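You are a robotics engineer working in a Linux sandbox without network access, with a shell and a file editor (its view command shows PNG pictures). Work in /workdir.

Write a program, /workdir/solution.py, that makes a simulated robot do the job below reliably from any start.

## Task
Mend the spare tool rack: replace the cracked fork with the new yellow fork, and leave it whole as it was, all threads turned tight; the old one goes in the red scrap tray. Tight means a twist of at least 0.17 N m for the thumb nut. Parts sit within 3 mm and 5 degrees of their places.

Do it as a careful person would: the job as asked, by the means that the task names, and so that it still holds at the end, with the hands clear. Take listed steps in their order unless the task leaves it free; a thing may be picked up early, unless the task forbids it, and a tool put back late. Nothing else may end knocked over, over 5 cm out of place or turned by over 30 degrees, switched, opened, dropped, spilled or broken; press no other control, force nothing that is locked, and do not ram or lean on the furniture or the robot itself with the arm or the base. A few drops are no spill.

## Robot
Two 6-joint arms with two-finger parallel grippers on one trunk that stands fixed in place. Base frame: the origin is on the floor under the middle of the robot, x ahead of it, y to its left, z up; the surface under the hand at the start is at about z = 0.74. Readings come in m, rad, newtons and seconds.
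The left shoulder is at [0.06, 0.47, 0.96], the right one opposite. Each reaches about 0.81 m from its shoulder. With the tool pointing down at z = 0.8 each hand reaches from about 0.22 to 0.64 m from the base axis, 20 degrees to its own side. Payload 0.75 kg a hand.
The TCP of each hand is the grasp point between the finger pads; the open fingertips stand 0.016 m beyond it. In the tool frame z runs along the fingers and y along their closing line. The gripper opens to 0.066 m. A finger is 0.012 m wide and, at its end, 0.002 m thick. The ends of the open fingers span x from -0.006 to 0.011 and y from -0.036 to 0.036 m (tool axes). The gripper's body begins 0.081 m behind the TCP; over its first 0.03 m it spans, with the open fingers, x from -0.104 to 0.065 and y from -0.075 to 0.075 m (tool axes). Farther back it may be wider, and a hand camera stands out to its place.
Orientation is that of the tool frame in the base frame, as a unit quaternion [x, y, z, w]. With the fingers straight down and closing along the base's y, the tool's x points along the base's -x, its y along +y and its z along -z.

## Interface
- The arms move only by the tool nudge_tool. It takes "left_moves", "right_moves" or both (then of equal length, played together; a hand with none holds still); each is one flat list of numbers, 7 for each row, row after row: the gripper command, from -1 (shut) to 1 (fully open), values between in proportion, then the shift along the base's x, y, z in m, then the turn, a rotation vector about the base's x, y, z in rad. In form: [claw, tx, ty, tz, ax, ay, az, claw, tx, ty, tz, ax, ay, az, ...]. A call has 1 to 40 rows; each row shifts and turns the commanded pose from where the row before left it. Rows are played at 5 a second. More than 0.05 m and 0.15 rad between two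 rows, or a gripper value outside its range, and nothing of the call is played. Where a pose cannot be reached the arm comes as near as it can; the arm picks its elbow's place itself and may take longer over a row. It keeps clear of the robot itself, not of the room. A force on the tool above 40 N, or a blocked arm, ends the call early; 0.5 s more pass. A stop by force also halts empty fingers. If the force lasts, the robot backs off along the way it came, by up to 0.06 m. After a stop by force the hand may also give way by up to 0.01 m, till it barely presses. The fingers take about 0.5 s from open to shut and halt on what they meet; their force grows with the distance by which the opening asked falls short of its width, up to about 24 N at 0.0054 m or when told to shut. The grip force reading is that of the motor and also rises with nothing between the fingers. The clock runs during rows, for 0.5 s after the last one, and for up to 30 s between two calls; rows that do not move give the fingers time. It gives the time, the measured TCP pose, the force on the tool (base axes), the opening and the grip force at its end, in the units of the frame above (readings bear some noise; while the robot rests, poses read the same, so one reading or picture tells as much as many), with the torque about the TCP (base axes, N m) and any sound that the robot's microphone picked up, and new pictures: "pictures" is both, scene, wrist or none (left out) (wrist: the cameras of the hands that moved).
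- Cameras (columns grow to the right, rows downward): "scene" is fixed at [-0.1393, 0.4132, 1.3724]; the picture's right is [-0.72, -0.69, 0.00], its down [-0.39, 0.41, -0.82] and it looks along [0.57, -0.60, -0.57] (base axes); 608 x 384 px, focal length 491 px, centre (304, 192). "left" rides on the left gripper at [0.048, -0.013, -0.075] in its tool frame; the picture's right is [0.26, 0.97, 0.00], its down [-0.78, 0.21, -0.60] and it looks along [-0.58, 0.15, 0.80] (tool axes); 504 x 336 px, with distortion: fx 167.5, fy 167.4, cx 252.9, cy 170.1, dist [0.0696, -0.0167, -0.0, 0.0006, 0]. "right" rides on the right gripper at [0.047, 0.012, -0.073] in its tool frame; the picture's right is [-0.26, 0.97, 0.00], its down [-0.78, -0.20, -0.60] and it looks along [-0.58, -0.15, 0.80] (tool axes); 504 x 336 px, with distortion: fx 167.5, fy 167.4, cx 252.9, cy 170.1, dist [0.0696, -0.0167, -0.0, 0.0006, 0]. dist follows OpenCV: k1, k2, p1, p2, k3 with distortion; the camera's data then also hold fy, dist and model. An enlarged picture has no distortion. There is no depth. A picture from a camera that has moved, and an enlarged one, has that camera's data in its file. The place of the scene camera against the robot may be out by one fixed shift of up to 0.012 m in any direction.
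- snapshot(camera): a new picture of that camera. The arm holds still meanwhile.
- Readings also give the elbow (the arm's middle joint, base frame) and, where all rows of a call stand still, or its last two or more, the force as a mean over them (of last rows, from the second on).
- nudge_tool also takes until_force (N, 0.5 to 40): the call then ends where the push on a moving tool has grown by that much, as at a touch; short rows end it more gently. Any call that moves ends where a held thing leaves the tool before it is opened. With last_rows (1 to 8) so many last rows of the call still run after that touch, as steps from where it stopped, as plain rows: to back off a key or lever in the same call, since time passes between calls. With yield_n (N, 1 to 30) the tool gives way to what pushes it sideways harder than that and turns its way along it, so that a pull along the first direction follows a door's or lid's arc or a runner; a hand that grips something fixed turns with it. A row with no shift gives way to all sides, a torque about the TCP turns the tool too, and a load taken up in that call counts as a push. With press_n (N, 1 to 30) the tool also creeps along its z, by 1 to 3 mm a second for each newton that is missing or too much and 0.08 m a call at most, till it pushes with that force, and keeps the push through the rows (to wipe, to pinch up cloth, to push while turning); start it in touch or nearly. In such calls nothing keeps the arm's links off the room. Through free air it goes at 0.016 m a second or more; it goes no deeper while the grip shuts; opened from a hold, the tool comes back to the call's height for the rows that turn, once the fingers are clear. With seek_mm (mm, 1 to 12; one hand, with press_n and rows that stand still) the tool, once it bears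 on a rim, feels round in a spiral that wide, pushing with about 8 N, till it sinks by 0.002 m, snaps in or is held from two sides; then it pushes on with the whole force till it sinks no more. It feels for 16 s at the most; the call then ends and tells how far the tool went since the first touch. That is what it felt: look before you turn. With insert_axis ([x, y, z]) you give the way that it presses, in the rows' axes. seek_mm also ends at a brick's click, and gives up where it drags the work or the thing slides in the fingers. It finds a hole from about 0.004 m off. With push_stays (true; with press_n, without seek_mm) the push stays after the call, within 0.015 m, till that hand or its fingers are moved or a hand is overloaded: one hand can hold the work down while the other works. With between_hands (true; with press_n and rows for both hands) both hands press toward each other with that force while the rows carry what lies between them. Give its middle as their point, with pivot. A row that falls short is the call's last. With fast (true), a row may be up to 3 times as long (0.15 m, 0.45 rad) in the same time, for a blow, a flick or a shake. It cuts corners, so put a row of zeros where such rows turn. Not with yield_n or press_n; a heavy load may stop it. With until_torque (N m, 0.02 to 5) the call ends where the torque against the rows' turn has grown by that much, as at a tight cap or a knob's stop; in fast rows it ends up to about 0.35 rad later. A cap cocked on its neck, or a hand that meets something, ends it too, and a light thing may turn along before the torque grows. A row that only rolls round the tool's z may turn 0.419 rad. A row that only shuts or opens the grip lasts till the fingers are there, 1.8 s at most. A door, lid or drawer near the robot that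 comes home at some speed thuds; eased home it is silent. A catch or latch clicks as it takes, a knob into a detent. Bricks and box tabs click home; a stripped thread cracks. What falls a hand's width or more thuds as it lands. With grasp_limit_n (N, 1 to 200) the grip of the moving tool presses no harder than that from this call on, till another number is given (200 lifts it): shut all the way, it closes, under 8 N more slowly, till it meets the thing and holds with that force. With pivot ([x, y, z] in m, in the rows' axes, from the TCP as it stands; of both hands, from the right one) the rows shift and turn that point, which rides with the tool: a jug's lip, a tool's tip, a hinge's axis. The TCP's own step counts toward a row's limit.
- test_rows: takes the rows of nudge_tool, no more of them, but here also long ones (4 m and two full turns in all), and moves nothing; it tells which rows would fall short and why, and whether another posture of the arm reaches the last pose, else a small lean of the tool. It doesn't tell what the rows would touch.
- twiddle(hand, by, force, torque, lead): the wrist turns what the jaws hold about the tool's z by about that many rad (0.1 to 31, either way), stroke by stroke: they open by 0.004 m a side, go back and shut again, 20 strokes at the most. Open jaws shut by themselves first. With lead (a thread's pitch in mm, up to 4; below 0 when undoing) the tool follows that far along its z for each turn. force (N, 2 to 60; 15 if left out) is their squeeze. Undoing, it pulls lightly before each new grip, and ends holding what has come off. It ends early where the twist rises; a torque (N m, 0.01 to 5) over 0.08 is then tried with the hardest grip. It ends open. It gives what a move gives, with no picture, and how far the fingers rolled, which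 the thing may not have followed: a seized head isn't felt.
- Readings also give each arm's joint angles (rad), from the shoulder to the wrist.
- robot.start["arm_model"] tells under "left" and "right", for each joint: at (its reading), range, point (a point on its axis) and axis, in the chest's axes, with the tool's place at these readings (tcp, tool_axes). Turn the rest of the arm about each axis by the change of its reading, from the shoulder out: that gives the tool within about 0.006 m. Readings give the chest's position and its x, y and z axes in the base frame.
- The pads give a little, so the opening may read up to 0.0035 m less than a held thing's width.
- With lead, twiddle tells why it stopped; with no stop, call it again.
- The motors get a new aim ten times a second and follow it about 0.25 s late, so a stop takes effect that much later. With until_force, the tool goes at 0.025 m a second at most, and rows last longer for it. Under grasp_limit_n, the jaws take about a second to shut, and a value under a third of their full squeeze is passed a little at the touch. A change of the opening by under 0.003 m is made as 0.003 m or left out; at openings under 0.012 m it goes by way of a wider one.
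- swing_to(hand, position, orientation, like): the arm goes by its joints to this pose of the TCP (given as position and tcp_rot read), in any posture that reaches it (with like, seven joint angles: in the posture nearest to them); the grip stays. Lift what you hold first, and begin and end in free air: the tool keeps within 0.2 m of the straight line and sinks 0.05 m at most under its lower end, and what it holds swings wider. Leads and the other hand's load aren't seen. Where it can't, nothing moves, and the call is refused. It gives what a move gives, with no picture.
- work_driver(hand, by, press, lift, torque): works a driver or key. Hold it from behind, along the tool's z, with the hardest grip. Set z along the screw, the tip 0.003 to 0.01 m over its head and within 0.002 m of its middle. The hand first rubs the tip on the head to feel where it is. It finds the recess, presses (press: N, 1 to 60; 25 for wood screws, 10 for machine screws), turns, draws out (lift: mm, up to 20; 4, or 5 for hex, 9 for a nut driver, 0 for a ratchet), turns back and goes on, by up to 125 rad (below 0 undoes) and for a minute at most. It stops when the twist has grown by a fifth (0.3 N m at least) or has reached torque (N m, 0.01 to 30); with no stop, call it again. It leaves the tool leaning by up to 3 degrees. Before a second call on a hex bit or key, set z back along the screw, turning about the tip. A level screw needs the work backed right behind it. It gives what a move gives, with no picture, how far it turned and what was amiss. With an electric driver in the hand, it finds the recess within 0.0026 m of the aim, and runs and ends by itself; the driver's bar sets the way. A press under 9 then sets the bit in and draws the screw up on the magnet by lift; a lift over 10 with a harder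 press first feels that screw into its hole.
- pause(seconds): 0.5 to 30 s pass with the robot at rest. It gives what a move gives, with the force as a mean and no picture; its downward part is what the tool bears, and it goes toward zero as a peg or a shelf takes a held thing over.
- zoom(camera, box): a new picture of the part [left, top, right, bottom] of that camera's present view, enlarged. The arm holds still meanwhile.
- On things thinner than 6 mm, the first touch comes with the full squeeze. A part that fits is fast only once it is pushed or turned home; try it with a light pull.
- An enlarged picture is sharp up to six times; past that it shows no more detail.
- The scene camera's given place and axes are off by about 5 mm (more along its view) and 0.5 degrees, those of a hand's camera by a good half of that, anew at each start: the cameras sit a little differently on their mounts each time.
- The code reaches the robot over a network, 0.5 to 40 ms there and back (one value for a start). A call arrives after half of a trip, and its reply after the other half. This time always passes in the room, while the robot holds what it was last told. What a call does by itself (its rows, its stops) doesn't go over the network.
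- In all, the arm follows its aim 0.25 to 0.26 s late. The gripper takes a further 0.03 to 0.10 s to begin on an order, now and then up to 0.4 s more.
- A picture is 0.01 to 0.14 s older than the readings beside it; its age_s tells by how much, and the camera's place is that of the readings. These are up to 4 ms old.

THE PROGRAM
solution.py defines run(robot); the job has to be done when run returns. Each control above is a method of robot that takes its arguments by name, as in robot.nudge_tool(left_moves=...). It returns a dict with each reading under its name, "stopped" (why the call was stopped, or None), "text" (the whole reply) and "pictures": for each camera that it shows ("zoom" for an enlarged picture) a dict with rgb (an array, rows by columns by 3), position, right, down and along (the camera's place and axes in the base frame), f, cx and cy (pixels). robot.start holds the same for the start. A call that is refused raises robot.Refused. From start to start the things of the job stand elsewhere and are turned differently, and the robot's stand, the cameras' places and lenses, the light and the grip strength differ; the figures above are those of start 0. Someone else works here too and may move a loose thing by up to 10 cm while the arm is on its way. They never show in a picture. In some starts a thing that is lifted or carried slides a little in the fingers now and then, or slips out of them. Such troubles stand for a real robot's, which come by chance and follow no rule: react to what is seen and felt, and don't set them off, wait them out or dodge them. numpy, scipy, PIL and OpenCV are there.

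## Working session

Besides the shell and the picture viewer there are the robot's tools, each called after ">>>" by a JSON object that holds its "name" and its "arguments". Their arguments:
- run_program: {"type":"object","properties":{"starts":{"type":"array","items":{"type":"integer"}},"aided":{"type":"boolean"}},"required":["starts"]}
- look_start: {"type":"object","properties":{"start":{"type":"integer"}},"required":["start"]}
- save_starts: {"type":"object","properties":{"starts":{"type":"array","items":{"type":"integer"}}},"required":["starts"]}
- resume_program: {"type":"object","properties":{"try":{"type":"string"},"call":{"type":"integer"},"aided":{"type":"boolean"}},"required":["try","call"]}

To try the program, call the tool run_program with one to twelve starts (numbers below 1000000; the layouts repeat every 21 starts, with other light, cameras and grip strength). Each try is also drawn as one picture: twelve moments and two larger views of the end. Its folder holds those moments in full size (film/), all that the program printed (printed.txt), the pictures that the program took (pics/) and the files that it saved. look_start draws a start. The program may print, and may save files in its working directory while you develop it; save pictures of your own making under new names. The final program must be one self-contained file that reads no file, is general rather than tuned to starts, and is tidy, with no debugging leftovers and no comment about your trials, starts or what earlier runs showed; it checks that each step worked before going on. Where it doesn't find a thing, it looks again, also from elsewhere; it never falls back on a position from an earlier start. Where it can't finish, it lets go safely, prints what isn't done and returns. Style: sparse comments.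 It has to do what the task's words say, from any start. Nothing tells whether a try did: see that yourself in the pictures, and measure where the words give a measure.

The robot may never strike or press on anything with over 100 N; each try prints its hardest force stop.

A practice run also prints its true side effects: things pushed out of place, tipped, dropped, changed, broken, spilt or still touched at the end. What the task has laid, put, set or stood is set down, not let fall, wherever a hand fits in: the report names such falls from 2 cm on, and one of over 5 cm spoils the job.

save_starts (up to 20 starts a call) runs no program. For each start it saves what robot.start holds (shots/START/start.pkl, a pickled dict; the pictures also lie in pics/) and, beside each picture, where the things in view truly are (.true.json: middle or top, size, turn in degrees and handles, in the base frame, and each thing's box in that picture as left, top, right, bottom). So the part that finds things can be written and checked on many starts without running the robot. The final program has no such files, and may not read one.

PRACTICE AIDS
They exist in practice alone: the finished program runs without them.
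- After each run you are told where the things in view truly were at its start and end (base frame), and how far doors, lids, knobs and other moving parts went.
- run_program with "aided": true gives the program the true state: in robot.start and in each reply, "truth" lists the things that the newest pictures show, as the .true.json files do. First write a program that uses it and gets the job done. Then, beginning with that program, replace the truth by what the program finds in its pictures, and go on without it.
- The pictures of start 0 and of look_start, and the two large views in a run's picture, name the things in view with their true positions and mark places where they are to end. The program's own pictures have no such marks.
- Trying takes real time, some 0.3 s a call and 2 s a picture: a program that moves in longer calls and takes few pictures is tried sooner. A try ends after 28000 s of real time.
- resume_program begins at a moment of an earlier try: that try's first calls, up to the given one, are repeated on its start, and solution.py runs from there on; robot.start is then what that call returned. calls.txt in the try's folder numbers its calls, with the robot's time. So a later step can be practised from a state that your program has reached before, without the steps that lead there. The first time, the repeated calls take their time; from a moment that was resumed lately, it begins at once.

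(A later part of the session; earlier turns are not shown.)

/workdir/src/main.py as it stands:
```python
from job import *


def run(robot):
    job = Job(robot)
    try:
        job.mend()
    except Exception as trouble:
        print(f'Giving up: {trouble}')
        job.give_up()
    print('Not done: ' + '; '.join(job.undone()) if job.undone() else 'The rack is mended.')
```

```bash
cd /workdir && cat src/arm.py src/eye.py src/model.py src/plan.py src/find.py
```

```text
import numpy as np
from scipy.spatial.transform import Rotation as Rot
from vis import *

UPPER, FOREARM, HAND = np.array([.06, 0, .3]), .3, .1997
LIMITS = np.array([[-3.0, 3.0], [-1.75, 1.17], [.5, 3.0], [-2.9, 2.9], [.15, 2.12], [-3.0, 3.0]])
STIFFNESS = np.array([43, 265, 227, 78, 37, 10.4])
LEVERS = np.array([.55, .55, .4, .2, .2, .05])
WRIST_TO_TOOL = turn(y=np.pi / 2)
OPEN = .066


class Trouble(Exception):
    pass


def between(A, B, t):
    v = Rot.from_matrix(B[:3, :3] @ A[:3, :3].T).as_rotvec()
    return pose(turn(*t * v)[:3, :3] @ A[:3, :3], A[:3, 3] + t * (B[:3, 3] - A[:3, 3]))


def gap(A, B):
    d = untwist(inv(A) @ B)
    return np.linalg.norm(d[:3]), np.linalg.norm(d[3:])


class Chain:
    def __init__(self, name):
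        self.name, self.sign = name, -1 if name == 'left' else 1
        self.shoulder = np.array([.06, -.47 * self.sign, .96])

    def frames(self, q):
        s = self.sign
        steps = [turn(y=q[1]), shift(*UPPER) @ turn(y=q[2] - np.pi / 2), shift(FOREARM) @ turn(x=s * q[3]),
                 turn(y=q[4]), turn(x=s * q[5])]
        out = [pose(None, self.shoulder) @ turn(z=s * q[0])]
        for step in steps:
            out.append(out[-1] @ step)
        return out

    def fk(self, q):
        return self.frames(q)[-1] @ shift(HAND) @ WRIST_TO_TOOL

    def torques(self, q, force, reach=HAND):
        """Joint torques of a force (base axes) that acts this far from the wrist."""
        F, s = self.frames(q), self.sign
        axes = [s * F[0][:3, 2], F[1][:3, 1], F[2][:3, 1], s * F[3][:3, 0], F[4][:3, 1], s * F[5][:3, 0]]
        return (np.cross(apply(F[5], (reach, 0, 0)) - np.array(F)[:, :3, 3], force) * axes).sum(1)

    def solve(self, T):
        v = T[:3, 3] - HAND * T[:3, 2] - self.shoulder
        upper, offset = np.linalg.norm(UPPER), np.arctan2(UPPER[0], UPPER[2])
        bend = np.arccos(np.clip((v @ v - upper ** 2 - FOREARM ** 2) / (2 * upper * FOREARM), -1, 1))
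        rise = np.arctan2(v[2], np.hypot(*v[:2])) \
            + np.arctan2(FOREARM * np.sin(bend), upper + FOREARM * np.cos(bend))
        waist, lean, elbow = np.arctan2(v[1], v[0]), np.pi / 2 - rise - offset, bend + offset
        A = (inv(turn(z=waist) @ turn(y=lean + elbow - np.pi / 2)) @ T @ inv(WRIST_TO_TOOL))[:3, :3]
        return np.array([self.sign * waist, lean, elbow, self.sign * np.arctan2(A[1, 0], -A[2, 0]),
                         np.arccos(np.clip(A[0, 0], -1, 1)), self.sign * np.arctan2(A[0, 1], A[0, 2])])


class Arm(Chain):
    """Steers an arm by its joints, making up for their sag and friction."""

    def __init__(self, rig, name):
        super().__init__(name)
        self.rig, self.claw, self.load = rig, 1., 0.
        self.trim = np.zeros((2, 6))
        self.note(rig.robot.start)
        self.cmd, self.nudges = self.q.copy(), 0

    def note(self, reply):
        get = lambda key: reply[f'{self.name}_{key}']
        self.read = pose(Rot.from_quat(get('tcp_rot')).as_matrix(), get('position'))
        self.q, self.width, self.force = self.solve(self.read), get('width'), np.array(get('ft_force'))
        self.torque = np.array(get('torque'))

    def lag(self, q, way):
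        """How far each joint stays beyond its command when it goes up (1), down (-1) or stands (0)."""
        lever = self.torques(q, (0, 0, -1), .1)
        middle = MM * (np.array([0, -2, 7, 0, 0, 0]) + np.array([0, 53, 0, 60, 30, 0]) * lever)
        half = MM * (np.array([2.3, 5, 9, 4, 5.5, 4.5]) + np.array([0, 30, 0, 0, 0, 0]) * abs(lever))
        weight = self.torques(q, (0, 0, -self.load)) / STIFFNESS
        return middle + weight - way * half + (1 + way) / 2 * self.trim[0] + (1 - way) / 2 * self.trim[1]

    def swing(self, q):
        """Go to q by the joints; False if the robot refuses, as it does close to the other hand."""
        T = self.fk(q)
        try:
            self.rig.call('swing_to', hand=self.name, position=T[:3, 3].tolist(), like=np.insert(q, 2, 0).tolist(),
                          orientation=Rot.from_matrix(T[:3, :3]).as_quat().tolist())
        except Trouble:
            return False
        self.cmd, self.nudges = q.copy(), 0
        return True

    def anchor(self):
        """Give the command afresh, since small errors add up from one nudge to the next."""
        if self.nudges > 4:
            self.swing(self.cmd)

    def play(self, steps, **options):
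        """Play (joint command, opening) steps; False if the robot stopped early."""
        rows, last = [], self.fk(self.cmd)
        for q, width in steps:
            T = self.fk(q)
            d, a = T[:3, 3] - last[:3, 3], Rot.from_matrix(T[:3, :3] @ last[:3, :3].T).as_rotvec()
            n = int(max(np.linalg.norm(d) / .048, np.linalg.norm(a) / .145)) + 1
            self.claw = self.claw if width is None else float(np.clip(2 * width / OPEN - 1, -1, 1))
            rows += [([self.claw, *np.round(d / n, 7), *np.round(a / n, 7)], q)] * n
            last = T
        for k in range(0, len(rows), 40):
            flat = [float(x) for row, _ in rows[k:k + 40] for x in row]
            reply = self.rig.call('nudge_tool', **{self.name + '_moves': flat}, pictures='none', **options)
            self.cmd, self.nudges = rows[k:k + 40][-1][1].copy(), self.nudges + 1
            if reply['stopped']:
                print(f'{self.name} hand: {reply["stopped"]}')
                self.cmd = self.q.copy()
                self.swing(self.q - self.lag(self.q, 0))
                return False
        return True

    def steps(self, path, force=(0, 0, 0), slack=.0003):
        """Commands that take the joints along a path, and the way each joint last went."""
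        out, q, way = [], self.q, np.zeros(6)
        for k, aim in enumerate(path):
            ahead = path[min(k + 2, len(path) - 1)] - q
            new = np.where((abs(ahead) * LEVERS > slack) | (way * ahead > 0), np.sign(ahead), 0)
            push = self.torques(aim, force) / STIFFNESS
            if k == 0:
                out.append((q - self.lag(q, new) + push, None))
            way, q = new, np.where(new * (aim - q) > 0, aim, q)
            out.append((q - self.lag(q, way) + push, None))
        return out, way

    def follow(self, path, rest=2, learn=0., force=(0, 0, 0), slack=.0003, width=None, **options):
        steps, way = self.steps(path, force, slack)
        first = [] if width is None else [(self.cmd, width)]
        done = self.play(first + steps + steps[-1:] * rest, **options)
        if done:
            miss = np.clip(self.q - path[-1], -.01, .01)
            self.trim = np.clip(self.trim + learn * miss * [way > 0, way < 0], -.018, .018)
        return done

    def grip(self, width, **options):
        self.play([(self.cmd, width)], **options)
        return self.width

    def relax(self):
        self.play([(self.q - self.lag(self.q, 0), None)])
from arm import *
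from model import *

FULL, WIDE, TIPS = (20, 0, 484, 309), (60, 10, 444, 266), (170, 90, 340, 203)
TIP = shift(.003, 0, .016)
# What the motors' readings may be off by: the rack's pose, the joints' zeros, their give, and a local rest.
DOUBT = np.array([.02, .02, .006, .005, .005, .06] + [.03] * 6 + [.01, .05, .03, .03] + [.0006] * 3 + [.002] * 3)


def tool(p, azimuth=0, tilt=0):
    """Pose of the fingertips at p, the hand leaning by tilt toward -x turned by azimuth (degrees)."""
    return pose(None, p) @ turn(z=np.radians(azimuth)) @ turn(y=np.pi - np.radians(tilt))


class Hand(Arm):
    """An arm that learns from its camera where its fingertips truly are in the rack's frame."""

    def __init__(self, rig, name):
        super().__init__(rig, name)
        self.camera = inv(self.read) @ View(rig.robot.start['pictures'][name]).T
        self.mount, self.base = inv(TIP) @ self.camera, np.eye(4)
        self.x, self.P, self.seen_at = np.zeros(len(DOUBT)), np.diag(DOUBT ** 2), self.q

    def tip_at(self, q, x=None):
        x = self.x if x is None else x
        give = np.r_[0, x[12:16], 0] * self.torques(q, (0, 0, -1), .1)
        return twist(x[:6]) @ self.base @ self.fk(q + x[6:12] + give) @ TIP @ twist(x[16:] * self.nearness(q))

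    def nearness(self, q):
        return np.exp(-np.sum(np.square(q - self.seen_at)) / .3)

    @property
    def tip(self):
        return self.tip_at(self.q)

    def joints(self, T):
        """The joint readings that put the fingertips at T, or None."""
        aim = inv(twist(self.x[:6]) @ self.base)
        exact = self.solve(aim @ T @ inv(TIP))
        if exact[2] < LIMITS[2, 0] - .05:
            return None
        q = exact - self.x[6:12]
        for _ in range(2):
            q = q + exact - self.solve(aim @ self.tip_at(q) @ inv(TIP))
        return q if (q > LIMITS[:, 0]).all() and (q < LIMITS[:, 1]).all() else None

    def path(self, poses):
        out = [self.joints(T) for T in poses]
        if any(q is None for q in out):
            raise Trouble('a pose is out of reach')
        return out

    def line(self, T, step=.02, start=None):
        start = self.tip if start is None else start
        d, a = gap(start, T)
        n = int(max(d / step, a / (6 * step))) + 1
        return [between(start, T, (k + 1) / n) for k in range(n)]

    def move(self, T, step=.02, **options):
        return self.follow(self.path(self.line(T, step)), **options)

    def settle(self, T, tolerance=.0008, point=(0, 0, 0), tries=6):
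        """Move to T in free air until a point of the hand is within the tolerance."""
        miss = lambda: np.linalg.norm(apply(self.tip, point) - apply(T, point))
        for _ in range(tries):
            self.anchor()
            if miss() < tolerance and gap(self.tip, T)[1] < 15 * tolerance:
                break
            self.move(T, .006 if miss() < .03 else .02, learn=.35 if miss() < .03 else 0, slack=tolerance / 2)
        return miss()

    def sink(self, T, tolerance=.0007):
        """Come down onto T in free air, so that the joints can go on downward without turning back."""
        for _ in range(4):
            self.move(raised(T, .005), .004, learn=.2)
            self.anchor()
            self.move(T, .003, learn=.4)
            if np.linalg.norm((self.tip - T)[:3, 3] * (1, 1, .3)) < tolerance:
                break

    def look(self, box=WIDE):
        view = View(self.rig.robot.zoom(camera=self.name, box=list(box))['pictures']['zoom'])
        self.read = view.T @ inv(self.camera)
        self.q = self.solve(self.read)
        return view

    def calibrate(self):
        view, parts = self.look(TIPS), fingers(self.width)
        along = self.mount[:3, 2]
        for seed in (0, .006, -.006, .012, -.012):
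            K, share, _ = fit([(view, self.mount)], parts, pose(None, seed * along), spread_of(*[.005] * 3, *[.003] * 3),
                              reaches=(36, 24, 12, 6, 3, 3), pivot=self.mount)
            if share > .8:
                self.mount = inv(K) @ self.mount
                return True
        return False

    def jacobian(self, q):
        back = inv(self.tip_at(q))
        return np.array([untwist(back @ self.tip_at(q, self.x + 1e-5 * e)) / 1e-5 for e in np.eye(len(DOUBT))]).T

    def doubt(self, q):
        J = self.jacobian(q)
        return np.sqrt(np.diag(J @ self.P @ J.T) @ [1, 1, 1, .01, .01, .01])

    def locate(self, parts, held=(), view=None, least=.55, guess=None):
        """Correct the hand's own pose by a picture of the rack; returns how well the picture fitted."""
        view = view or self.look()
        keep = np.r_[np.ones(16), np.full(6, .9 * self.nearness(self.q))]
        self.x, self.P = self.x * keep, self.P * np.outer(keep, keep) + np.diag((1 - keep ** 2) * DOUBT ** 2)
        self.seen_at = self.q
        T, J = self.tip, self.jacobian(self.q)
        S = J @ self.P @ J.T
        others = [(m, T @ L) for m, L in fingers(self.width) + list(held)]
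        for reaches in [(10, 5, 3)] * int(guess is not None or self.doubt(self.q) < .003) + [(30, 20, 12, 6, 3), (50, 36, 24, 16, 10, 6, 3)]:
            G, share, left = fit([(view, T @ self.mount)], parts, np.eye(4), S, others, reaches, T, guess)
            if share > least:
                gain = self.P @ J.T @ np.linalg.inv(S)
                self.x = self.x + gain @ untwist(inv(T) @ inv(G) @ T)
                self.P = self.P - gain @ (S - left) @ gain.T
                break
        return share


class Rig:
    def __init__(self, robot):
        self.robot = robot
        self.hands = [Hand(self, name) for name in ('left', 'right')]

    def call(self, control, **arguments):
        try:
            reply = getattr(self.robot, control)(**arguments)
        except self.robot.Refused as refusal:
            raise Trouble(f'the robot refuses: {refusal}') from None
        for hand in self.hands:
            hand.note(reply)
        return reply
from vis import *

# Rack frame: origin between the studs of the middle fork on the rail's top, x to the back, z up.
PITCH, STUD_Y, SEAT_X, TABLE_Z, RAIL_Z = .1085, .022, -.057, -.105, .845
FORK_H, STRIP_H, FLAT, KNOB_Z = .009, .008, .0215, .0776


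def fork_mesh(look):
    arc = [(-57 + 19 * np.cos(a), 19 * np.sin(a)) for a in np.linspace(np.pi / 2, .39, 6)]
    half = [(25, 32), (-62, 31.9), (-80, 31.4), (-98, 30.3), (-99.7, 28.5), (-99.7, 24), (-98, 22.3),
            (-74.5, 16.1), (-62, 18.9)] + arc + [(-28, 6.1)]
    return prism(half + [(x, -y) for x, y in half[::-1]], 0, 9, look)


FORK, OLD_FORK = fork_mesh(YELLOW), fork_mesh(ORANGE)
STRIP = box(-9, 9, -31, 31, 0, 8, DARK, .7)
NUT = lathe([(7, 0), (7, 4), (11, 4.01), (11, 14)], BRASS, .7)
# From the nut's own frame to a level one on the table, as it stands, lies on its side or lies on its head.
NUT_LIES = [shift(z=h) @ turn(y=k * np.pi / 2) @ shift(z=-.009) for k, h in enumerate((.009, .0105, .005))]
NUT_SHAPES = [Mesh(apply(L, NUT.verts) / MM, NUT.faces, BRASS, NUT.trust) for L in NUT_LIES]
STUD = lathe([(3, 0), (3, 26.5), (2, 28)], STEEL, 0, 10)
RAIL = box(-33, 25, -154, 154, -99, 0, WHITE, .3)
BASE = box(-37.5, 32, -179, 179, -105, -99, DARK, .3)
HOLDER = [lathe([(15.4, 12), (8.6, 60)], STEEL, .3),
          lathe([(23, 9), (23, 12)], STEEL, .3),
          lathe([(18, -2), (18, 9)], STEEL, 0),
          lathe([(23, -5), (23, -2)], STEEL, 0),
          lathe([(12, -15), (12, -5)], STEEL, 0),
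          lathe([(8, 60.5), (7.8, 64.6), (4, 64.61), (4, 74.5), (5.7, 76), (5.7, 79.3), (4, 81.6)], DARK, .5, 12),
          lathe([(17, -42), (17, -20)], DARK, .3),
          lathe([(5, -75), (5, -42)], BRASS, 0, 8)]
SHADE = box(25, 74, -200, 200, -105, -15, DARK, 0)
TABLE_TOP = box(-250, 60, -700, 350, -200, -105, TABLE, 0)
TRAY = [box(-79, 79, -61, 61, 0, 2, RED), box(-79, -75, -61, 61, 0, 25, RED), box(75, 79, -61, 61, 0, 25, RED),
        box(-79, 79, -61, -57, 0, 25, RED), box(-79, 79, 57, 61, 0, 25, RED)]


def station(y, fork=FORK, strip=True, nuts=(-1, 1), holder=True):
    parts = [(STUD, shift(0, y + s * STUD_Y)) for s in (-1, 1) if s not in nuts]
    parts += [(NUT, shift(0, y + s * STUD_Y, FORK_H + STRIP_H)) for s in nuts]
    parts += [(fork, shift(0, y))] if fork else []
    parts += [(STRIP, shift(0, y, FORK_H))] if strip else []
    return parts + ([(m, shift(SEAT_X, y)) for m in HOLDER] if holder else [])


def rack_parts(**middle):
    return station(0, **middle) + station(PITCH) + station(-PITCH) + [(m, np.eye(4)) for m in (RAIL, BASE, TABLE_TOP)]


def finger_meshes(s):
    flip = lambda ring: [(x, s * y, z) for x, y, z in ring[::s]]
    tip = loft([flip([(-13.1, 3, -14), (13.4, 3, -14), (13.4, 15.9, -14), (-6, 14, -14)]),
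                flip([(-2.1, 0, 15.9), (7.7, 0, 16), (7.7, 1.95, 16), (-2.1, 1.95, 15.9)])], FINGER)
    neck = [(-12.5, 3.3, -13), (13, 3.3, -13), (13, 15, -13), (-25, 6, -50), (17, 6, -38), (17, 27, -38), (-20, 25, -50)]
    root = [(-22, 6, -50), (-22, 26, -50)] + [(x, y, z) for x, z in ((18, -35), (28, -42), (28, -52), (20, -82), (-16, -82))
                                              for y in (4, 27)]
    return [tip] + [hull(flip(part), FINGER, 0) for part in (neck, root)]


FINGERS = {s: finger_meshes(s) for s in (-1, 1)}


def fingers(width):
    return [(m, shift(-.003, s * width / 2, -.016)) for s in (-1, 1) for m in FINGERS[s]]
from itertools import cycle, islice, product
from eye import *


def shell(mesh, step=.018):
    """Points on the surface of a mesh's bounding box."""
    low, high = mesh.verts.min(0), mesh.verts.max(0)
    P = np.stack(np.meshgrid(*[np.linspace(a, b, int((b - a) / step) + 2) for a, b in zip(low, high)]), -1).reshape(-1, 3)
    return P[((P == low) | (P == high)).any(1)]


def points_of(parts):
    return np.concatenate([np.zeros((0, 3))] + [apply(L, shell(m)) for m, L in parts])


BODY_BOXES = [box(*size, UNKNOWN) for size in ((-25, 31, -75, 75, -124, -97), (-115, -25, -24, 24, -166, -108),
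                                                (31, 62, -26, 26, -116, -86), (-35, 35, -35, 35, -250, -124))]
BODY = np.concatenate([shell(m, step) for m, step in zip(BODY_BOXES, (.016, .02, .012, .03))])
JAWS, FOREARM_BOX = box(-26, 25, -50, 50, -97, 0, UNKNOWN), box(-30, 330, -35, 35, -35, 35, UNKNOWN)
FINGER_POINTS = np.concatenate([shell(box(*size, UNKNOWN), step) for size, step in (
    ((-10, 7, 1, 9, -15.1, -15), .016), ((-16, 10, 3, 16, -30.1, -30), .016), ((-26, 25, 4, 27, -97, -54), .022))])
# The instruction board behind the rack and the neighbouring job to its right.
KEEP_OUT = [(box(0, 100, -220, 220, -130, 350, UNKNOWN), shift(.076) @ turn(y=.48)),
            (box(55, 200, -220, 220, -105, -40, UNKNOWN), np.eye(4)),
            (box(-250, 300, -900, -470, -105, 30, UNKNOWN), np.eye(4))]
PLATFORM = box(-300, 185, -800, 800, 0, 835, UNKNOWN)


class Room:
    """Obstacles as boxes, and an arm's distance from them."""

    def __init__(self, parts):
        low, high = (np.array([f(m.verts, axis=0) for m, _ in parts]) for f in (np.min, np.max))
        back = np.array([inv(L) for _, L in parts])
        self.axes = back[:, :3, :3].reshape(-1, 3).T.astype(np.float32)
        self.offset = (back[:, :3, 3] - (low + high) / 2).ravel().astype(np.float32)
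        self.half = ((high - low) / 2).ravel().astype(np.float32)

    def distance(self, P):
        d = (np.abs(P.astype(np.float32) @ self.axes + self.offset) - self.half).reshape(len(P), -1, 3)
        outside = np.maximum(d, 0)
        square = np.einsum('ijk,ijk->ij', outside, outside).min(1, initial=1)
        return np.sqrt(square) if square.all() else np.sqrt(square) + np.minimum(d.max(2).min(1), 0)

    def clearance(self, hand, q, width, extra=()):
        """Least distance of the hand, its forearm and extra points of the hand from the obstacles."""
        T, F = hand.tip_at(q), hand.frames(q)
        jaw = FINGER_POINTS + (0, width / 2, 0)
        P = apply(T, np.concatenate([jaw, jaw * (1, -1, 1), BODY, np.reshape(extra, (-1, 3))]))
        forearm = apply(T @ inv(F[5] @ shift(HAND) @ WRIST_TO_TOOL @ TIP), np.linspace(F[2][:3, 3], F[3][:3, 3], 8))
        d = self.distance(np.concatenate([P, forearm]))
        return min(2 * d[:2 * len(jaw)].min(), d[2 * len(jaw):-8].min(), d[-8:].min() - .04)

    def rate(self, hand, poses, width):
        """Above 0 if the hand can take all these poses; 1 if it does so with ease."""
        score = 1.
        for T in poses:
            q = hand.joints(T)
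            if q is None:
                return 0.
            score = min(score, (q[2] - LIMITS[2, 0]) / .2, (q - LIMITS[:, 0]).min() / .2, (LIMITS[:, 1] - q).min() / .2,
                        (self.clearance(hand, q, width) - .003) / .01)
            if score <= 0:
                return 0.
        return score

    def route(self, hand, T, width, extra=()):
        """Joint path to T that keeps clear of the obstacles."""
        goal = hand.path([T])[0]
        tips = np.array([(x, y * (width / 2 + .002), 0) for x in (-.005, .005) for y in (-1, 1)])
        extra = np.concatenate([tips, np.reshape(extra, (-1, 3))])
        ends = [(q, self.clearance(hand, q, width, extra) - .001) for q in (hand.q, goal)]
        need = lambda q: min(.015, *[room + .15 * np.linalg.norm((q - end) * LEVERS) for end, room in ends])
        best = -.008, None
        for poses in detours(hand.tip, T):
            path = joint_path([q for q in (hand.q, *map(hand.joints, poses), goal) if q is not None])
            spare = 1.
            for q in path:
                spare = min(spare, self.clearance(hand, q, width, extra) - need(q))
                if spare <= best[0]:
                    break
            if spare >= 0:
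                return path
            best = max(best, (spare, path), key=first)
        if best[1] is None:
            raise Trouble('there is no free way')
        return best[1]


def detours(start, goal):
    """Poses to go by: first higher ones nearer to the robot, then any."""
    lift = lambda A, x, z: shift(min(x - A[0, 3], 0), 0, max(z - A[2, 3], 0)) @ A
    for x, z in [(1, -1)] + [(x, z) for z in (-.06, -.02, .03, .08, .13, .18) for x in (1, -.16, -.21)]:
        legs = [[lift(A, 1, z), A @ shift(z=-.05), lift(A, x, -1) if x < 0 else shift(-.04) @ A] for A in (start, goal)]
        for A, B in product(*legs):
            yield A, lift(A, x, z), lift(B, x, z), B
    for near, far, last in np.random.default_rng(0).uniform((-.1, -.1, 0), (.05, .1, .15), (500, 3, 3)):
        yield shift(*near / 2) @ start, shift(*2 * far) @ between(start, goal, .5), shift(*last / 2) @ goal


def joint_path(stops, step=.025):
    path = []
    for a, b in zip(stops, stops[1:]):
        length = max(np.linalg.norm((b - a) * LEVERS), abs(b - a).max() * step / .12)
        if length > 1e-4:
            path += list(np.linspace(a, b, int(length / step) + 2)[1:])
    return path or stops[-1:]
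from model import *

CELL, UNSEEN = .0025, .3


def likeness(view, look, hidden):
    """How much each pixel looks like the material rather than like the table, from 0 to 1."""
    table = ~hidden & (view.yellow > .2) & (view.yellow < .7)
    lighter, redder = (image - (np.median(image[table]) if table.any() else 0)
                       for image in (view.bright, view.red - .6 * view.yellow))
    if look == RED:
        like = (redder - .12) / .12
    elif look == DARK:
        like = np.minimum((-lighter - .15) / .3, (.45 - view.yellow) / .15)
    else:
        like = np.minimum((view.yellow + .3 * np.clip(lighter, 0, 1) - .52) / .2, (1. - view.red) / .2)
    return np.where(hidden, UNSEEN, np.clip(like, 0, 1)).astype(np.float32)


def stencil(parts, yaw):
    """Kernel that weighs the parts, seen from above, against a band around them."""
    size = int(max(np.linalg.norm(apply(L, m.verts)[:, :2], axis=1).max() for m, L in parts) / CELL) + 12
    inner = np.zeros((2 * size + 1,) * 2, np.uint8)
    for mesh, L in parts:
        P = apply(turn(z=yaw) @ L, mesh.verts)[:, :2] / CELL + size
        for face in mesh.faces:
            cv2.fillPoly(inner, [np.round(P[face] * 16).astype(np.int32)], 1, shift=4)
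    band = cv2.dilate(inner, None, iterations=max(4, int(np.sqrt(inner.sum()) / 5) - 1)) - inner
    inner = cv2.erode(inner, np.ones((2, 2), np.uint8))
    return (inner / inner.sum() - band / band.sum()).astype(np.float32)


def candidates(view, C, parts, z, area, yaws, others=()):
    """Scores and poses, best first, at which level parts with their base at height z match the picture."""
    index, _ = render(view, [(m, inv(C) @ L) for m, L in others])
    hidden = cv2.dilate((index >= 0).astype(np.uint8), np.ones((7, 7), np.uint8)) > 0
    xs, ys = np.arange(*area[:2], CELL), np.arange(*area[2:], CELL)
    height = z + .6 * max(m.verts[:, 2].max() for m, _ in parts)
    P = apply(inv(C), np.stack([*np.meshgrid(xs, ys), np.full((len(ys), len(xs)), height)], -1))
    uv = np.clip(view.project(P), -10, 2000).astype(np.float32)
    plan = cv2.remap(likeness(view, parts[0][0].look, hidden), uv[..., 0], uv[..., 1], cv2.INTER_LINEAR,
                     borderValue=UNSEEN)
    scores = np.array([cv2.filter2D(plan, -1, stencil(parts, yaw), borderType=cv2.BORDER_CONSTANT) for yaw in yaws])
    best, out = scores.max(0), []
    for _ in range(3):
        j, i = np.unravel_index(best.argmax(), best.shape)
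        out.append((best[j, i], shift(xs[i], ys[j], z) @ turn(z=yaws[scores[:, j, i].argmax()])))
        best[max(j - 8, 0):j + 9, max(i - 8, 0):i + 9] = -1
    return out


def redness(view, C, T):
    """The hue of the plate of a fork at T: the redder, the higher."""
    spots = np.array([(x, y, FORK_H) for x in (-.034, -.028, -.022, -.016) for y in (-.026, -.019, -.012, .012, .019, .026)])
    uv = view.project(apply(inv(C) @ T, spots))
    red, yellow = (map_coordinates(im, uv.T[::-1], order=1, mode='constant') for im in (view.red, view.yellow))
    seen = yellow > .45
    return np.median(red[seen] / yellow[seen]) if seen.sum() > 3 else np.nan
```

```bash
cd /workdir && cat src/vis.py src/head.py src/dev.py mk.sh res.py pushes.py
```

```text
import cv2
import numpy as np
from scipy.ndimage import map_coordinates
from scipy.spatial import ConvexHull
from scipy.spatial.transform import Rotation as Rot

MM = 0.001
UNKNOWN, YELLOW, ORANGE, BRASS, DARK, WHITE, STEEL, TABLE, FINGER, RED = range(10)
# Look of each material: yellowness, log brightness, redness, and how far that brightness can be trusted.
LOOKS = np.array([[.2, 0, 0, 0], [1.05, .5, 0, .7], [.95, .2, 0, .6], [1., -.1, 0, .5], [.05, -.9, 0, 1], [0, .5, 0, .8],
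                  [.2, -.1, 0, .4], [.35, 0, 0, .8], [.05, -1.4, 0, 1], [.55, 0, .6, .5]])


def pose(R=None, p=(0, 0, 0)):
    T = np.eye(4)
    T[:3, 3] = p
    if R is not None:
        T[:3, :3] = R
    return T


def shift(x=0., y=0., z=0.):
    return pose(None, (x, y, z))


def turn(x=0., y=0., z=0.):
    return pose(cv2.Rodrigues(np.array([x, y, z], float))[0])


def raised(T, height):
    return shift(z=height) @ T


def twist(v):
    return pose(turn(*v[3:])[:3, :3], v[:3])


def untwist(T):
    return np.r_[T[:3, 3], Rot.from_matrix(T[:3, :3]).as_rotvec()]


def inv(T):
    return pose(T[:3, :3].T, -T[:3, :3].T @ T[:3, 3])


def apply(T, P):
    return np.asarray(P) @ T[:3, :3].T + T[:3, 3]


def first(pair):
    return pair[0]


def spread_of(*sigmas):
    return np.diag(np.square(sigmas))


class Mesh:
    """Closed surface of flat faces, wound anticlockwise as seen from outside; given in mm."""

    def __init__(self, verts, faces, look, trust=1.):
        self.verts, self.faces, self.look, self.trust = np.array(verts, float) * MM, faces, look, trust
        self.centres = np.array([self.verts[f].mean(0) for f in faces])
        n = np.array([np.cross(self.verts[f], self.verts[np.roll(f, -1)]).sum(0) for f in faces])
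        self.normals = n / np.linalg.norm(n, axis=1)[:, None]
        owner = {(a, b): k for k, f in enumerate(faces) for a, b in zip(f, np.roll(f, -1))}
        self.edges = np.array([(a, b, k, owner[b, a]) for (a, b), k in owner.items() if (b, a) in owner])


def loft(rings, look, trust=1.):
    n, m = len(rings[0]), len(rings)
    faces = [list(range(n))[::-1], list(range(n * (m - 1), n * m))]
    faces += [[j * n + i, j * n + (i + 1) % n, (j + 1) * n + (i + 1) % n, (j + 1) * n + i]
              for j in range(m - 1) for i in range(n)]
    return Mesh(np.concatenate(rings), faces, look, trust)


def prism(outline, z0, z1, look, trust=1.):
    return loft([[(x, y, z) for x, y in outline] for z in (z0, z1)], look, trust)


def box(x0, x1, y0, y1, z0, z1, look, trust=1.):
    return prism([(x0, y0), (x1, y0), (x1, y1), (x0, y1)], z0, z1, look, trust)


def lathe(profile, look, trust=1., n=20, at=(0, 0)):
    a = np.arange(n) * 2 * np.pi / n
    return loft([np.c_[at[0] + r * np.cos(a), at[1] + r * np.sin(a), np.full(n, z)] for r, z in profile], look, trust)


def hull(points, look, trust=1.):
    P = np.array(points, float)
    H = ConvexHull(P)
    faces = [list(f if np.cross(P[f[1]] - P[f[0]], P[f[2]] - P[f[0]]) @ e[:3] > 0 else f[::-1])
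             for f, e in zip(H.simplices, H.equations)]
    return Mesh(P, faces, look, trust)


class View:
    """An undistorted picture with the camera's reported pose."""

    def __init__(self, pic):
        self.rgb, self.f = np.asarray(pic['rgb']), pic['f']
        self.c = np.array([pic['cx'], pic['cy']]) - .5
        if pic.get('dist') is not None:
            K = np.array([[self.f, 0, self.c[0]], [0, pic.get('fy', self.f), self.c[1]], [0, 0, 1]])
            new = np.array([[self.f, 0, self.c[0]], [0, self.f, self.c[1]], [0, 0, 1]])
            self.rgb = cv2.undistort(self.rgb, K, np.array(pic['dist'], float), None, new)
        axes = np.array([pic['right'], pic['down'], pic['along']], float).T
        self.T = pose(Rot.from_matrix(axes).as_matrix(), pic['position'])
        self.h, self.w = self.rgb.shape[:2]
        r, g, b = np.moveaxis(cv2.GaussianBlur(self.rgb.astype(np.float32), (0, 0), .8), 2, 0)
        light = (r + g + b) / 3 + 14
        glare = np.clip((g - 215) / 40, 0, 1) * np.clip((g - b - 20) / 40, 0, 1)
        self.yellow = np.maximum(((r + g) / 2 - b) / light, .9 * glare)
        self.red, self.bright = (r - g) / light, np.log(light)

    def project(self, P):
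        return self.f * P[..., :2] / np.maximum(P[..., 2:], 1e-3) + self.c

    def inside(self, uv, margin=2):
        return (uv > margin).all(-1) & (uv < (self.w - 1 - margin, self.h - 1 - margin)).all(-1)


def render(view, items):
    """Index and inverse depth of the nearest of the (mesh, pose in the camera) items at each pixel."""
    index = np.full((view.h, view.w), -1, np.int16)
    near = np.zeros((view.h, view.w), np.float32)
    xs, ys = (np.arange(view.w) - view.c[0]) / view.f, (np.arange(view.h) - view.c[1]) / view.f
    for k, (mesh, T) in enumerate(items):
        P = apply(T, mesh.verts)
        uv = view.project(P)
        if P[:, 2].max() < .01 or (uv.max(0) < 0).any() or (uv.min(0) > (view.w, view.h)).any():
            continue
        N = mesh.normals @ T[:3, :3].T
        d = (N * apply(T, mesh.centres)).sum(1)
        for j in np.flatnonzero(d < -1e-6):
            Q = P[mesh.faces[j]]
            if Q[:, 2].min() < .008:
                Q = clip_near(Q, .008)
                if len(Q) < 3:
                    continue
            q = view.project(Q)
            x0, y0 = np.maximum(np.floor(q.min(0)).astype(int), 0)
            x1, y1 = np.minimum(np.ceil(q.max(0)).astype(int) + 1, (view.w, view.h))
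            if x1 <= x0 or y1 <= y0:
                continue
            mask = np.zeros((y1 - y0, x1 - x0), np.uint8)
            cv2.fillPoly(mask, [np.round((q - (x0, y0)) * 16).astype(np.int32)], 1, shift=4)
            w = (N[j, 0] * xs[None, x0:x1] + N[j, 1] * ys[y0:y1, None] + N[j, 2]) / d[j]
            w = np.clip(w, 1 / Q[:, 2].max(), 1 / Q[:, 2].min())
            win = (mask > 0) & (w > near[y0:y1, x0:x1])
            near[y0:y1, x0:x1][win] = w[win]
            index[y0:y1, x0:x1][win] = k
    return index, near


def clip_near(Q, z):
    out = []
    for a, b in zip(Q, np.roll(Q, -1, 0)):
        if a[2] >= z:
            out.append(a)
        if (a[2] >= z) != (b[2] >= z):
            out.append(a + (b - a) * (z - a[2]) / (b[2] - a[2]))
    return np.array(out)


def outline(view, items, count, spacing=4.):
    """Visible outline points of the first count items: place, tangent, expected contrast, trust."""
    index, near = render(view, items)
    looks = np.array([m.look for m, _ in items] + [UNKNOWN])
    hidden = cv2.dilate((looks[index] == FINGER).astype(np.uint8), np.ones((9, 9), np.uint8)) > 0
    rows = []
    for k, (mesh, T) in enumerate(items[:count]):
        if mesh.trust <= 0 or not (index == k).any():
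            continue
        P = apply(T, mesh.verts)
        front = ((mesh.normals @ T[:3, :3].T) * apply(T, mesh.centres)).sum(1) < 0
        e = mesh.edges[front[mesh.edges[:, 2]] & ~front[mesh.edges[:, 3]]]
        e = e[np.minimum(P[e[:, 0], 2], P[e[:, 1], 2]) > .008]
        A, B = P[e[:, 0]], P[e[:, 1]]
        length = np.minimum(np.linalg.norm(view.project(A) - view.project(B), axis=1), 2000)
        n = np.diff(np.r_[0, np.round(np.cumsum(length) / spacing)]).astype(int)
        if not n.sum():
            continue
        i = np.repeat(np.arange(len(e)), n)
        t = np.concatenate([(np.arange(m) + .5) / m for m in n if m])[:, None]
        X = 1 / ((1 - t) / A[i, 2:] + t / B[i, 2:]) * ((1 - t) * A[i] / A[i, 2:] + t * B[i] / B[i, 2:])
        D = (B - A)[i] / np.linalg.norm((B - A)[i], axis=1)[:, None]
        uv, normal = image_line(view, X, D)
        ok = view.inside(uv, 5)
        X, D, uv, normal = X[ok], D[ok], uv[ok], normal[ok]
        at = lambda image, s: image[tuple(np.round(uv + s * normal).astype(int).T[::-1])]
        ok = (at(index, -1.5) == k) & (at(index, 2.2) != k) & (at(near, 2.2) < 1 / (X[:, 2] * (1 - 5 / view.f)))
        ok &= looks[at(index, 2.2)] != mesh.look
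        ok &= at(near, -1.5) < 1 / (X[:, 2] * (1 - 20 / view.f))
        if mesh.look != FINGER:
            ok &= ~at(hidden, 0)
        outer = LOOKS[looks[at(index, 2.2)]]
        contrast = LOOKS[mesh.look, :3] - outer[:, :3]
        contrast[:, 1] *= .7 * np.minimum(LOOKS[mesh.look, 3], outer[:, 3])
        if mesh.look in (FINGER, DARK):
            contrast[outer[:, 3] == 0] = (0, -.6, 0)
        ok &= np.linalg.norm(contrast, axis=1) > .25
        rows.append(np.c_[X, D, contrast, np.full(len(X), mesh.trust)][ok])
    return np.concatenate(rows) if rows else np.zeros((0, 10))


def image_line(view, X, D):
    uv = view.project(X)
    t = view.project(X + 1e-4 * D) - uv
    t /= np.linalg.norm(t, axis=1)[:, None] + 1e-12
    return uv, np.c_[-t[:, 1], t[:, 0]]


def edge_scores(view, uv, normal, contrast, reach):
    s = np.arange(-reach - 1, reach + 2.)
    along = np.c_[normal[:, 1], -normal[:, 0]]
    pts = uv[:, None, None] + s[None, :, None, None] * normal[:, None, None] \
        + np.array([-1.5, 0, 1.5])[None, None, :, None] * along[:, None, None]
    grid = [pts[..., 1], pts[..., 0]]
    unit = contrast / np.linalg.norm(contrast, axis=1)[:, None]
    line = sum(w * unit[:, i:i + 1] * map_coordinates(im, grid, order=1, mode='nearest').mean(2)
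               for i, (w, im) in enumerate(((1, view.yellow), (.7, view.bright), (1, view.red))))
    return s[1:-1], line[:, :-2] - line[:, 2:]


def find_edges(view, uv, normal, contrast, reach):
    s, score = edge_scores(view, uv, normal, contrast, reach)
    peak = (score[:, 1:-1] >= score[:, :-2]) & (score[:, 1:-1] >= score[:, 2:])
    j = 1 + np.argmax(peak * np.minimum(score[:, 1:-1], .35) * np.exp(-.5 * (s[1:-1] / (.8 * reach)) ** 2), 1)
    a, b, c = (score[np.arange(len(j)), j + o] for o in (-1, 0, 1))
    ok = (b >= a) & (b >= c) & (b > .06)
    return s[j] + np.clip(.5 * (a - c) / np.minimum(a - 2 * b + c, -1e-6), -.5, .5), ok * np.clip(b / .2, 0, 1)


def fit(views, parts, T, spread, others=(), reaches=(12, 6, 3), pivot=None, guess=None):
    """Refine the pose T of a rigid group of (mesh, pose) parts, seen in (view, camera pose) pairs.

    spread is the prior's covariance about the pivot. Returns the pose, the share of the outline that lies
    on an edge, and the covariance that is left."""
    pivot = np.eye(4) if pivot is None else pivot
    prior, G = T @ pivot, (T if guess is None else guess) @ pivot
    W = np.linalg.inv(spread)
    H, share = W, 0.
    for reach in reaches:
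        seen = []
        for view, C in views:
            items = [(m, inv(C) @ G @ inv(pivot) @ L) for m, L in parts] + [(m, inv(C) @ L) for m, L in others]
            o = outline(view, items, len(parts))
            back = inv(G) @ C
            if len(o):
                seen.append((view, C, apply(back, o[:, :3]), o[:, 3:6] @ back[:3, :3].T, o[:, 6:9], o[:, 9]))
        if not seen:
            break
        for _ in range(2):
            found = []
            for view, C, X, D, contrast, trust in seen:
                A = inv(C) @ G
                uv, normal = image_line(view, apply(A, X), D @ A[:3, :3].T)
                s, w = find_edges(view, uv, normal, contrast, reach)
                found.append((uv + s[:, None] * normal, normal, w * trust))
            for width in (1., .6, .4, .4):
                H, g, hits, total = W.copy(), -W @ untwist(inv(prior) @ G), 0., 0.
                for (view, C, X, _, _, trust), (target, normal, w) in zip(seen, found):
                    A = inv(C) @ G
                    P = apply(A, X)
                    r = ((target - view.project(P)) * normal).sum(1)
                    dP = view.f / P[:, 2:] * np.c_[normal, -(normal * P[:, :2]).sum(1) / P[:, 2]] @ A[:3, :3]
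                    J = np.c_[dP, np.cross(X, dP)]
                    weight = w / (1 + (r / (width * reach * .5)) ** 2) ** 2 / 2.5 ** 2
                    H += J.T @ (J * weight[:, None])
                    g += J.T @ (weight * r)
                    hits += (trust * (w > 0) * (abs(r) < np.maximum(1.5, .0006 * view.f / P[:, 2]))).sum()
                    total += trust.sum()
                G = G @ twist(np.linalg.solve(H, g))
                share = hits / total
    return twist(untwist(G @ inv(pivot))), share, np.linalg.inv(H)
import base64, pickle, time, zlib
np.set_printoptions(precision=1, suppress=True, linewidth=170)
def fmt(T):
    v=untwist(T); return '%s %s'%(v[:3]*1000, np.degrees(v[3:]))
def off(a,T):
    return '%s %s'%((a.tip[:3,3]-T[:3,3])*1000, np.degrees(untwist(a.tip@inv(T))[3:]))
class Spy:
    def __init__(self,robot,n=0):
        self.r,self.start,self.Refused,self.n,self.t,self.truth=robot,robot.start,robot.Refused,n,0,{}
        self.last=robot.start
    def __getattr__(self,k):
        def f(**a):
            self.n+=1; r=getattr(self.r,k)(**a); self.t=r.get('time_s',self.t); self.last=r
            if 'sound' in r['text'] or 'heard' in r['text']: print('   SOUND',self.n,[l for l in r['text'].split('\n') if 'sound' in l or 'heard' in l])
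            return r
        return f
def truerack(robot):
    f=[t for t in robot.start.get('truth',[]) if t['name']=='cracked fork']
    return pose(None,f[0]['centre'])@turn(z=np.radians(f[0]['yaw']-90))@shift(.018,0,-.004) if f else None
def tru(w,name,near=None,r=.05):
    out=[]
    if getattr(w,'rack',None) is None: return out
    for t in w.robot.last.get('truth',[]):
        if 'centre' not in t: continue
        c=apply(inv(w.rack),t['centre'])
        if name in t['name'] and (near is None or np.linalg.norm(c[:2]-near[:2])<r):
            out.append('%s yaw %.0f tilt %s'%(c*1000,(t['yaw']-np.degrees(np.arctan2(w.rack[1,0],w.rack[0,0]))-90+180)%360-180,t['tilt']))
    return out
PLAIN=(int,float,bool,str,np.ndarray,np.generic,tuple,dict,type(None))
def dump(w,name=None):
    objs=[w]+w.hands+w.parts
    ix=lambda v:[i for i,x in enumerate(objs) if x is v][0]
    def enc(o): return {k:(('@',ix(v)) if any(v is x for x in objs) else ('G',ix(v.hand),v.T,v.width) if isinstance(v,Grasp) else v) for k,v in o.__dict__.items() if k not in ('_aim','reply','grip','home','width','depth','turns','height') and (isinstance(v,PLAIN) or any(v is x for x in objs))}
    pickle.dump((w.robot.n,[enc(o) for o in objs]),open('ck_%s.pkl'%(name or w.robot.n),'wb'))
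def restore(cls,robot,blob):
    n,st=pickle.loads(zlib.decompress(base64.b64decode(blob)))
    spy=Spy(robot,n); fake=dict(robot.start); z=dict(rgb=np.zeros((8,8,3),np.uint8),f=1,cx=1,cy=1,right=[1,0,0],down=[0,1,0],along=[0,0,1],position=[0,0,0])
    fake['pictures']={'left':z,'right':z}
    if 'left_position' not in fake: fake.update(robot.pause(seconds=.5)); fake['pictures']={'left':z,'right':z}; spy.n+=1
    spy.start=fake; w=cls(spy); objs=[w]+w.hands+w.parts
    for o,d in zip(objs,st):
        for k,v in d.items():
            tag=v[0] if isinstance(v,tuple) and v and isinstance(v[0],str) else None
            setattr(o,k,objs[v[1]] if tag=='@' else Grasp(objs[v[1]],*v[2:]) if tag=='G' else v)
    for h in w.hands: h.note(fake)
    for n in w.nuts: n.rest(n.lie)
    for h in w.hands: h.swing(h.q-h.lag(h.q,0))
    return w
class Dev(Job):
    def note(self,what,hand,G,part):
        s='%3d %5.0f %-9s %s w%.1f'%(self.robot.n,self.robot.t,what,off(hand,G),hand.width*1000)
        if what.split()[0] in TRUE and getattr(self,'rack',None) is not None:
            self.robot.snapshot(camera=hand.name); c={'cracked fork':(-.018,0,.0045),'new fork':(-.018,0,.0045),'clamp strip':(0,0,.004),'thumb nut':(0,0,.007),'tool holder':(0,0,.004)}[part.name]
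            P=part.pose@shift(*c); s+=' | %s | %s'%(fmt(P),tru(self,{'new fork':'yellow fork'}.get(part.name,part.name),P[:3,3],.03))
        print(s)
    def persist(self,step,*a):
        t=time.process_time(); name=step.__name__+'_'+'_'.join(getattr(x,'name','').split(' ')[0] for x in a[:1])
        print('=== %s call %d t %.0f'%(name,self.robot.n,self.robot.t)); dump(self,'%d_%s'%(self.robot.n,name)); super().persist(step,*a)
    def keep(self,hand,part=None,T=None):
        items=self.items(lambda p:p is not part)+(part.items(T) if part else [])+[(m,hand.tip@L) for m,L in fingers(hand.width)]
        CAMS[self.robot.n]=(hand.tip@hand.mount,[(REG[id(m)],L) for m,L in items],hand.tip); pickle.dump(CAMS,open('cams.pkl','wb'))
    def spot(self,hand,part,view):
        ok=super().spot(hand,part,view); print('    spot',self.robot.n,part.name,ok and fmt(part.T)); self.keep(hand); return ok
    def measure(self,hand,part,*a,**k):
        T,share=super().measure(hand,part,*a,**k); self.keep(hand,part,T); print('    measure',self.robot.n,part.name,'%.2f'%share,fmt(inv(part.pose@part.grip)@T@part.grip)); return T,share
    def look(self,hand,least=.5):
        T=hand.tip; share=hand.locate(self.items(lambda p: p.mounted), self.held(hand), least=least); self.keep(hand); print('    look',self.robot.n,'%.2f'%share,off(hand,T)); return share>least
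CAMS={}; REG={id(eval(k)):k for k in 'NUT_SHAPES[0] NUT_SHAPES[1] NUT_SHAPES[2] FORK OLD_FORK STRIP NUT STUD RAIL BASE TABLE_TOP'.split()+['HOLDER[%d]'%i for i in range(len(HOLDER))]+['TRAY[%d]'%i for i in range(5)]+['FINGERS[%d][%d]'%(s,i) for s in(-1,1) for i in range(3)]}
TRUE={'held','lies','pulled','out','parked','down','over','probe','seat','true'}
import builtins, traceback
LOG=[]
def print(*a,**k):
    s=' '.join(str(x) for x in a); LOG.append(s); open('log.txt','a').write(s+'\n')
def run(robot):
    t=time.process_time()
    try: main(robot)
    except Exception as e: print(traceback.format_exc()); LOG.append(repr(e))
    builtins.print(LOG[-1][:200],'| cpu',int(time.process_time()-t))
def _wrap():
    follow,play,swing=Arm.follow,Arm.play,Arm.swing
    def rec(**k): pickle.dump(k,open('servo.pkl','ab'))
    def f(self,path,*a,**k): self._aim=(np.array(path),k); r=follow(self,path,*a,**k); self._aim=None; return r
    def p(self,steps,**k):
        q0,c0,tr=self.q.copy(),self.cmd.copy(),self.trim.copy(); r=play(self,steps,**k)
        rec(n=self.rig.robot.n,t=self.rig.robot.t,name=self.name,q0=q0,c0=c0,trim=tr,steps=np.array([s[0] for s in steps]),q=self.q.copy(),cmd=self.cmd.copy(),aim=getattr(self,'_aim',None),ok=r,load=self.load,force=self.force,width=self.width,text=self.rig.robot.last['text'][:300],tip=self.tip); return r
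    def s(self,q):
        q0,c0=self.q.copy(),self.cmd.copy(); swing(self,q); rec(n=self.rig.robot.n,t=self.rig.robot.t,name=self.name,q0=q0,c0=c0,q=self.q.copy(),cmd=self.cmd.copy(),swing=True)
    Arm.follow,Arm.play,Arm.swing=f,p,s
_wrap()
python3 build.py vis model arm eye find plan world job head src/dev.py ${1:-/tmp/main.py} && python3 -c "import solution"
import sys,glob,base64,zlib,os,pickle
d=glob.glob(f'runs/{sys.argv[1]}*')[0]; raw=open(f'{d}/ck_{sys.argv[2]}.pkl','rb').read()
print(os.path.basename(d),'call',pickle.loads(raw)[0])
open('/tmp/blob.py','w').write('BLOB="%s"\n'%base64.b64encode(zlib.compress(raw)).decode())
os.system('python3 build.py vis model arm eye find plan world job head src/dev.py /tmp/blob.py /tmp/main.py && python3 -c "import solution"')
import sys,re
cur=[]
for l in open(sys.argv[1]):
    m=re.search(r'push (-?\d) ([\d.]+) +\[ *(\S+)',l)
    if m: cur.append(m.groups())
    elif 'hand:' in l: print('  STOP',l[:90].strip())
    else:
        if cur: print('  side',cur[0][0],' '.join(f'{f}:{d}' for s,f,d in cur[-6:])); cur=[]
        if re.search(r'true (yaw|-0.0[78]|back)|pull \d|not ',l): print(re.sub(r' +',' ',l.strip())[:170])
```

```bash
cd /workdir && ls runs | tail -12 && grep -n "pull\|out\b\|Gone\|lost\|left the" runs/041*/log.txt | head -40; cat /tmp/main.py
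```

```text
035_start111
036_start102
036_start108
036_start112
036_start113
036_start114
036_start115
037_start102
038_start102
039_start102
040_start102
041_start102
58:=== pull_holder_ call 1181 t 2222
62:1193  2242 pull 0    [-27.4  -0.2   0.1] [ 0.  -0.5  0.1] w30.0
63:1194  2245 out       [-84.1  -1.6  -5.1] [-0.4 -0.2 -0.6] w30.0 | [-141.1   -1.7   -1.1] [-0.4 -0.2 -0.6] | ['[-141.   -1.   -1.] yaw 179 tilt 179']
119:=== pull_holder_ call 1319 t 2423
123:1335  2448 pull 0    [-27.8  -0.2   0.7] [-0.2 -0.7  0.1] w29.6
124:1336  2451 out       [-83.8  -1.1  -3.5] [-0.3  0.2 -0.4] w29.6 | [-140.9   -1.2    0.5] [-0.3  0.2 -0.4] | ['[-140.    0.    0.] yaw 179 tilt 179']
205:=== pull_holder_ call 1502 t 2687
209:1513  2706 pull 0    [-20.8  -3.7   6.2] [ 0.  -1.1 -0.8] w25.0
210:1514  2708 pull 3    [-22.8  -3.    6.4] [ 0.1 -1.2 -0.8] w25.0
211:right hand: stopped in row 5 (right hand): the held thing left the tool; the commanded pose is now the measured one
212:1516  2710 out       [-36.   -0.9  17.9] [ 1.2 -2.5 -1.2] w0.0 | [-92.3  -0.5  21.7] [ 1.2 -2.5 -1.2] | []
235:    w.persist(w.seat_holder); w.persist(w.pull_holder); w.persist(w.hang_holder)
241:    self.recover(lost.part)
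244:    raise Gone('the tool holder is lost')
245:<run_path>.Gone: the tool holder is lost
def main(robot):
    w=restore(Dev,robot,BLOB); hand,holder=w.worker,w.holder
    for k in range(5):
        w.persist(w.seat_holder); w.persist(w.pull_holder); w.persist(w.hang_holder)
    w.persist(w.seat_holder)
    print('DONE')
```

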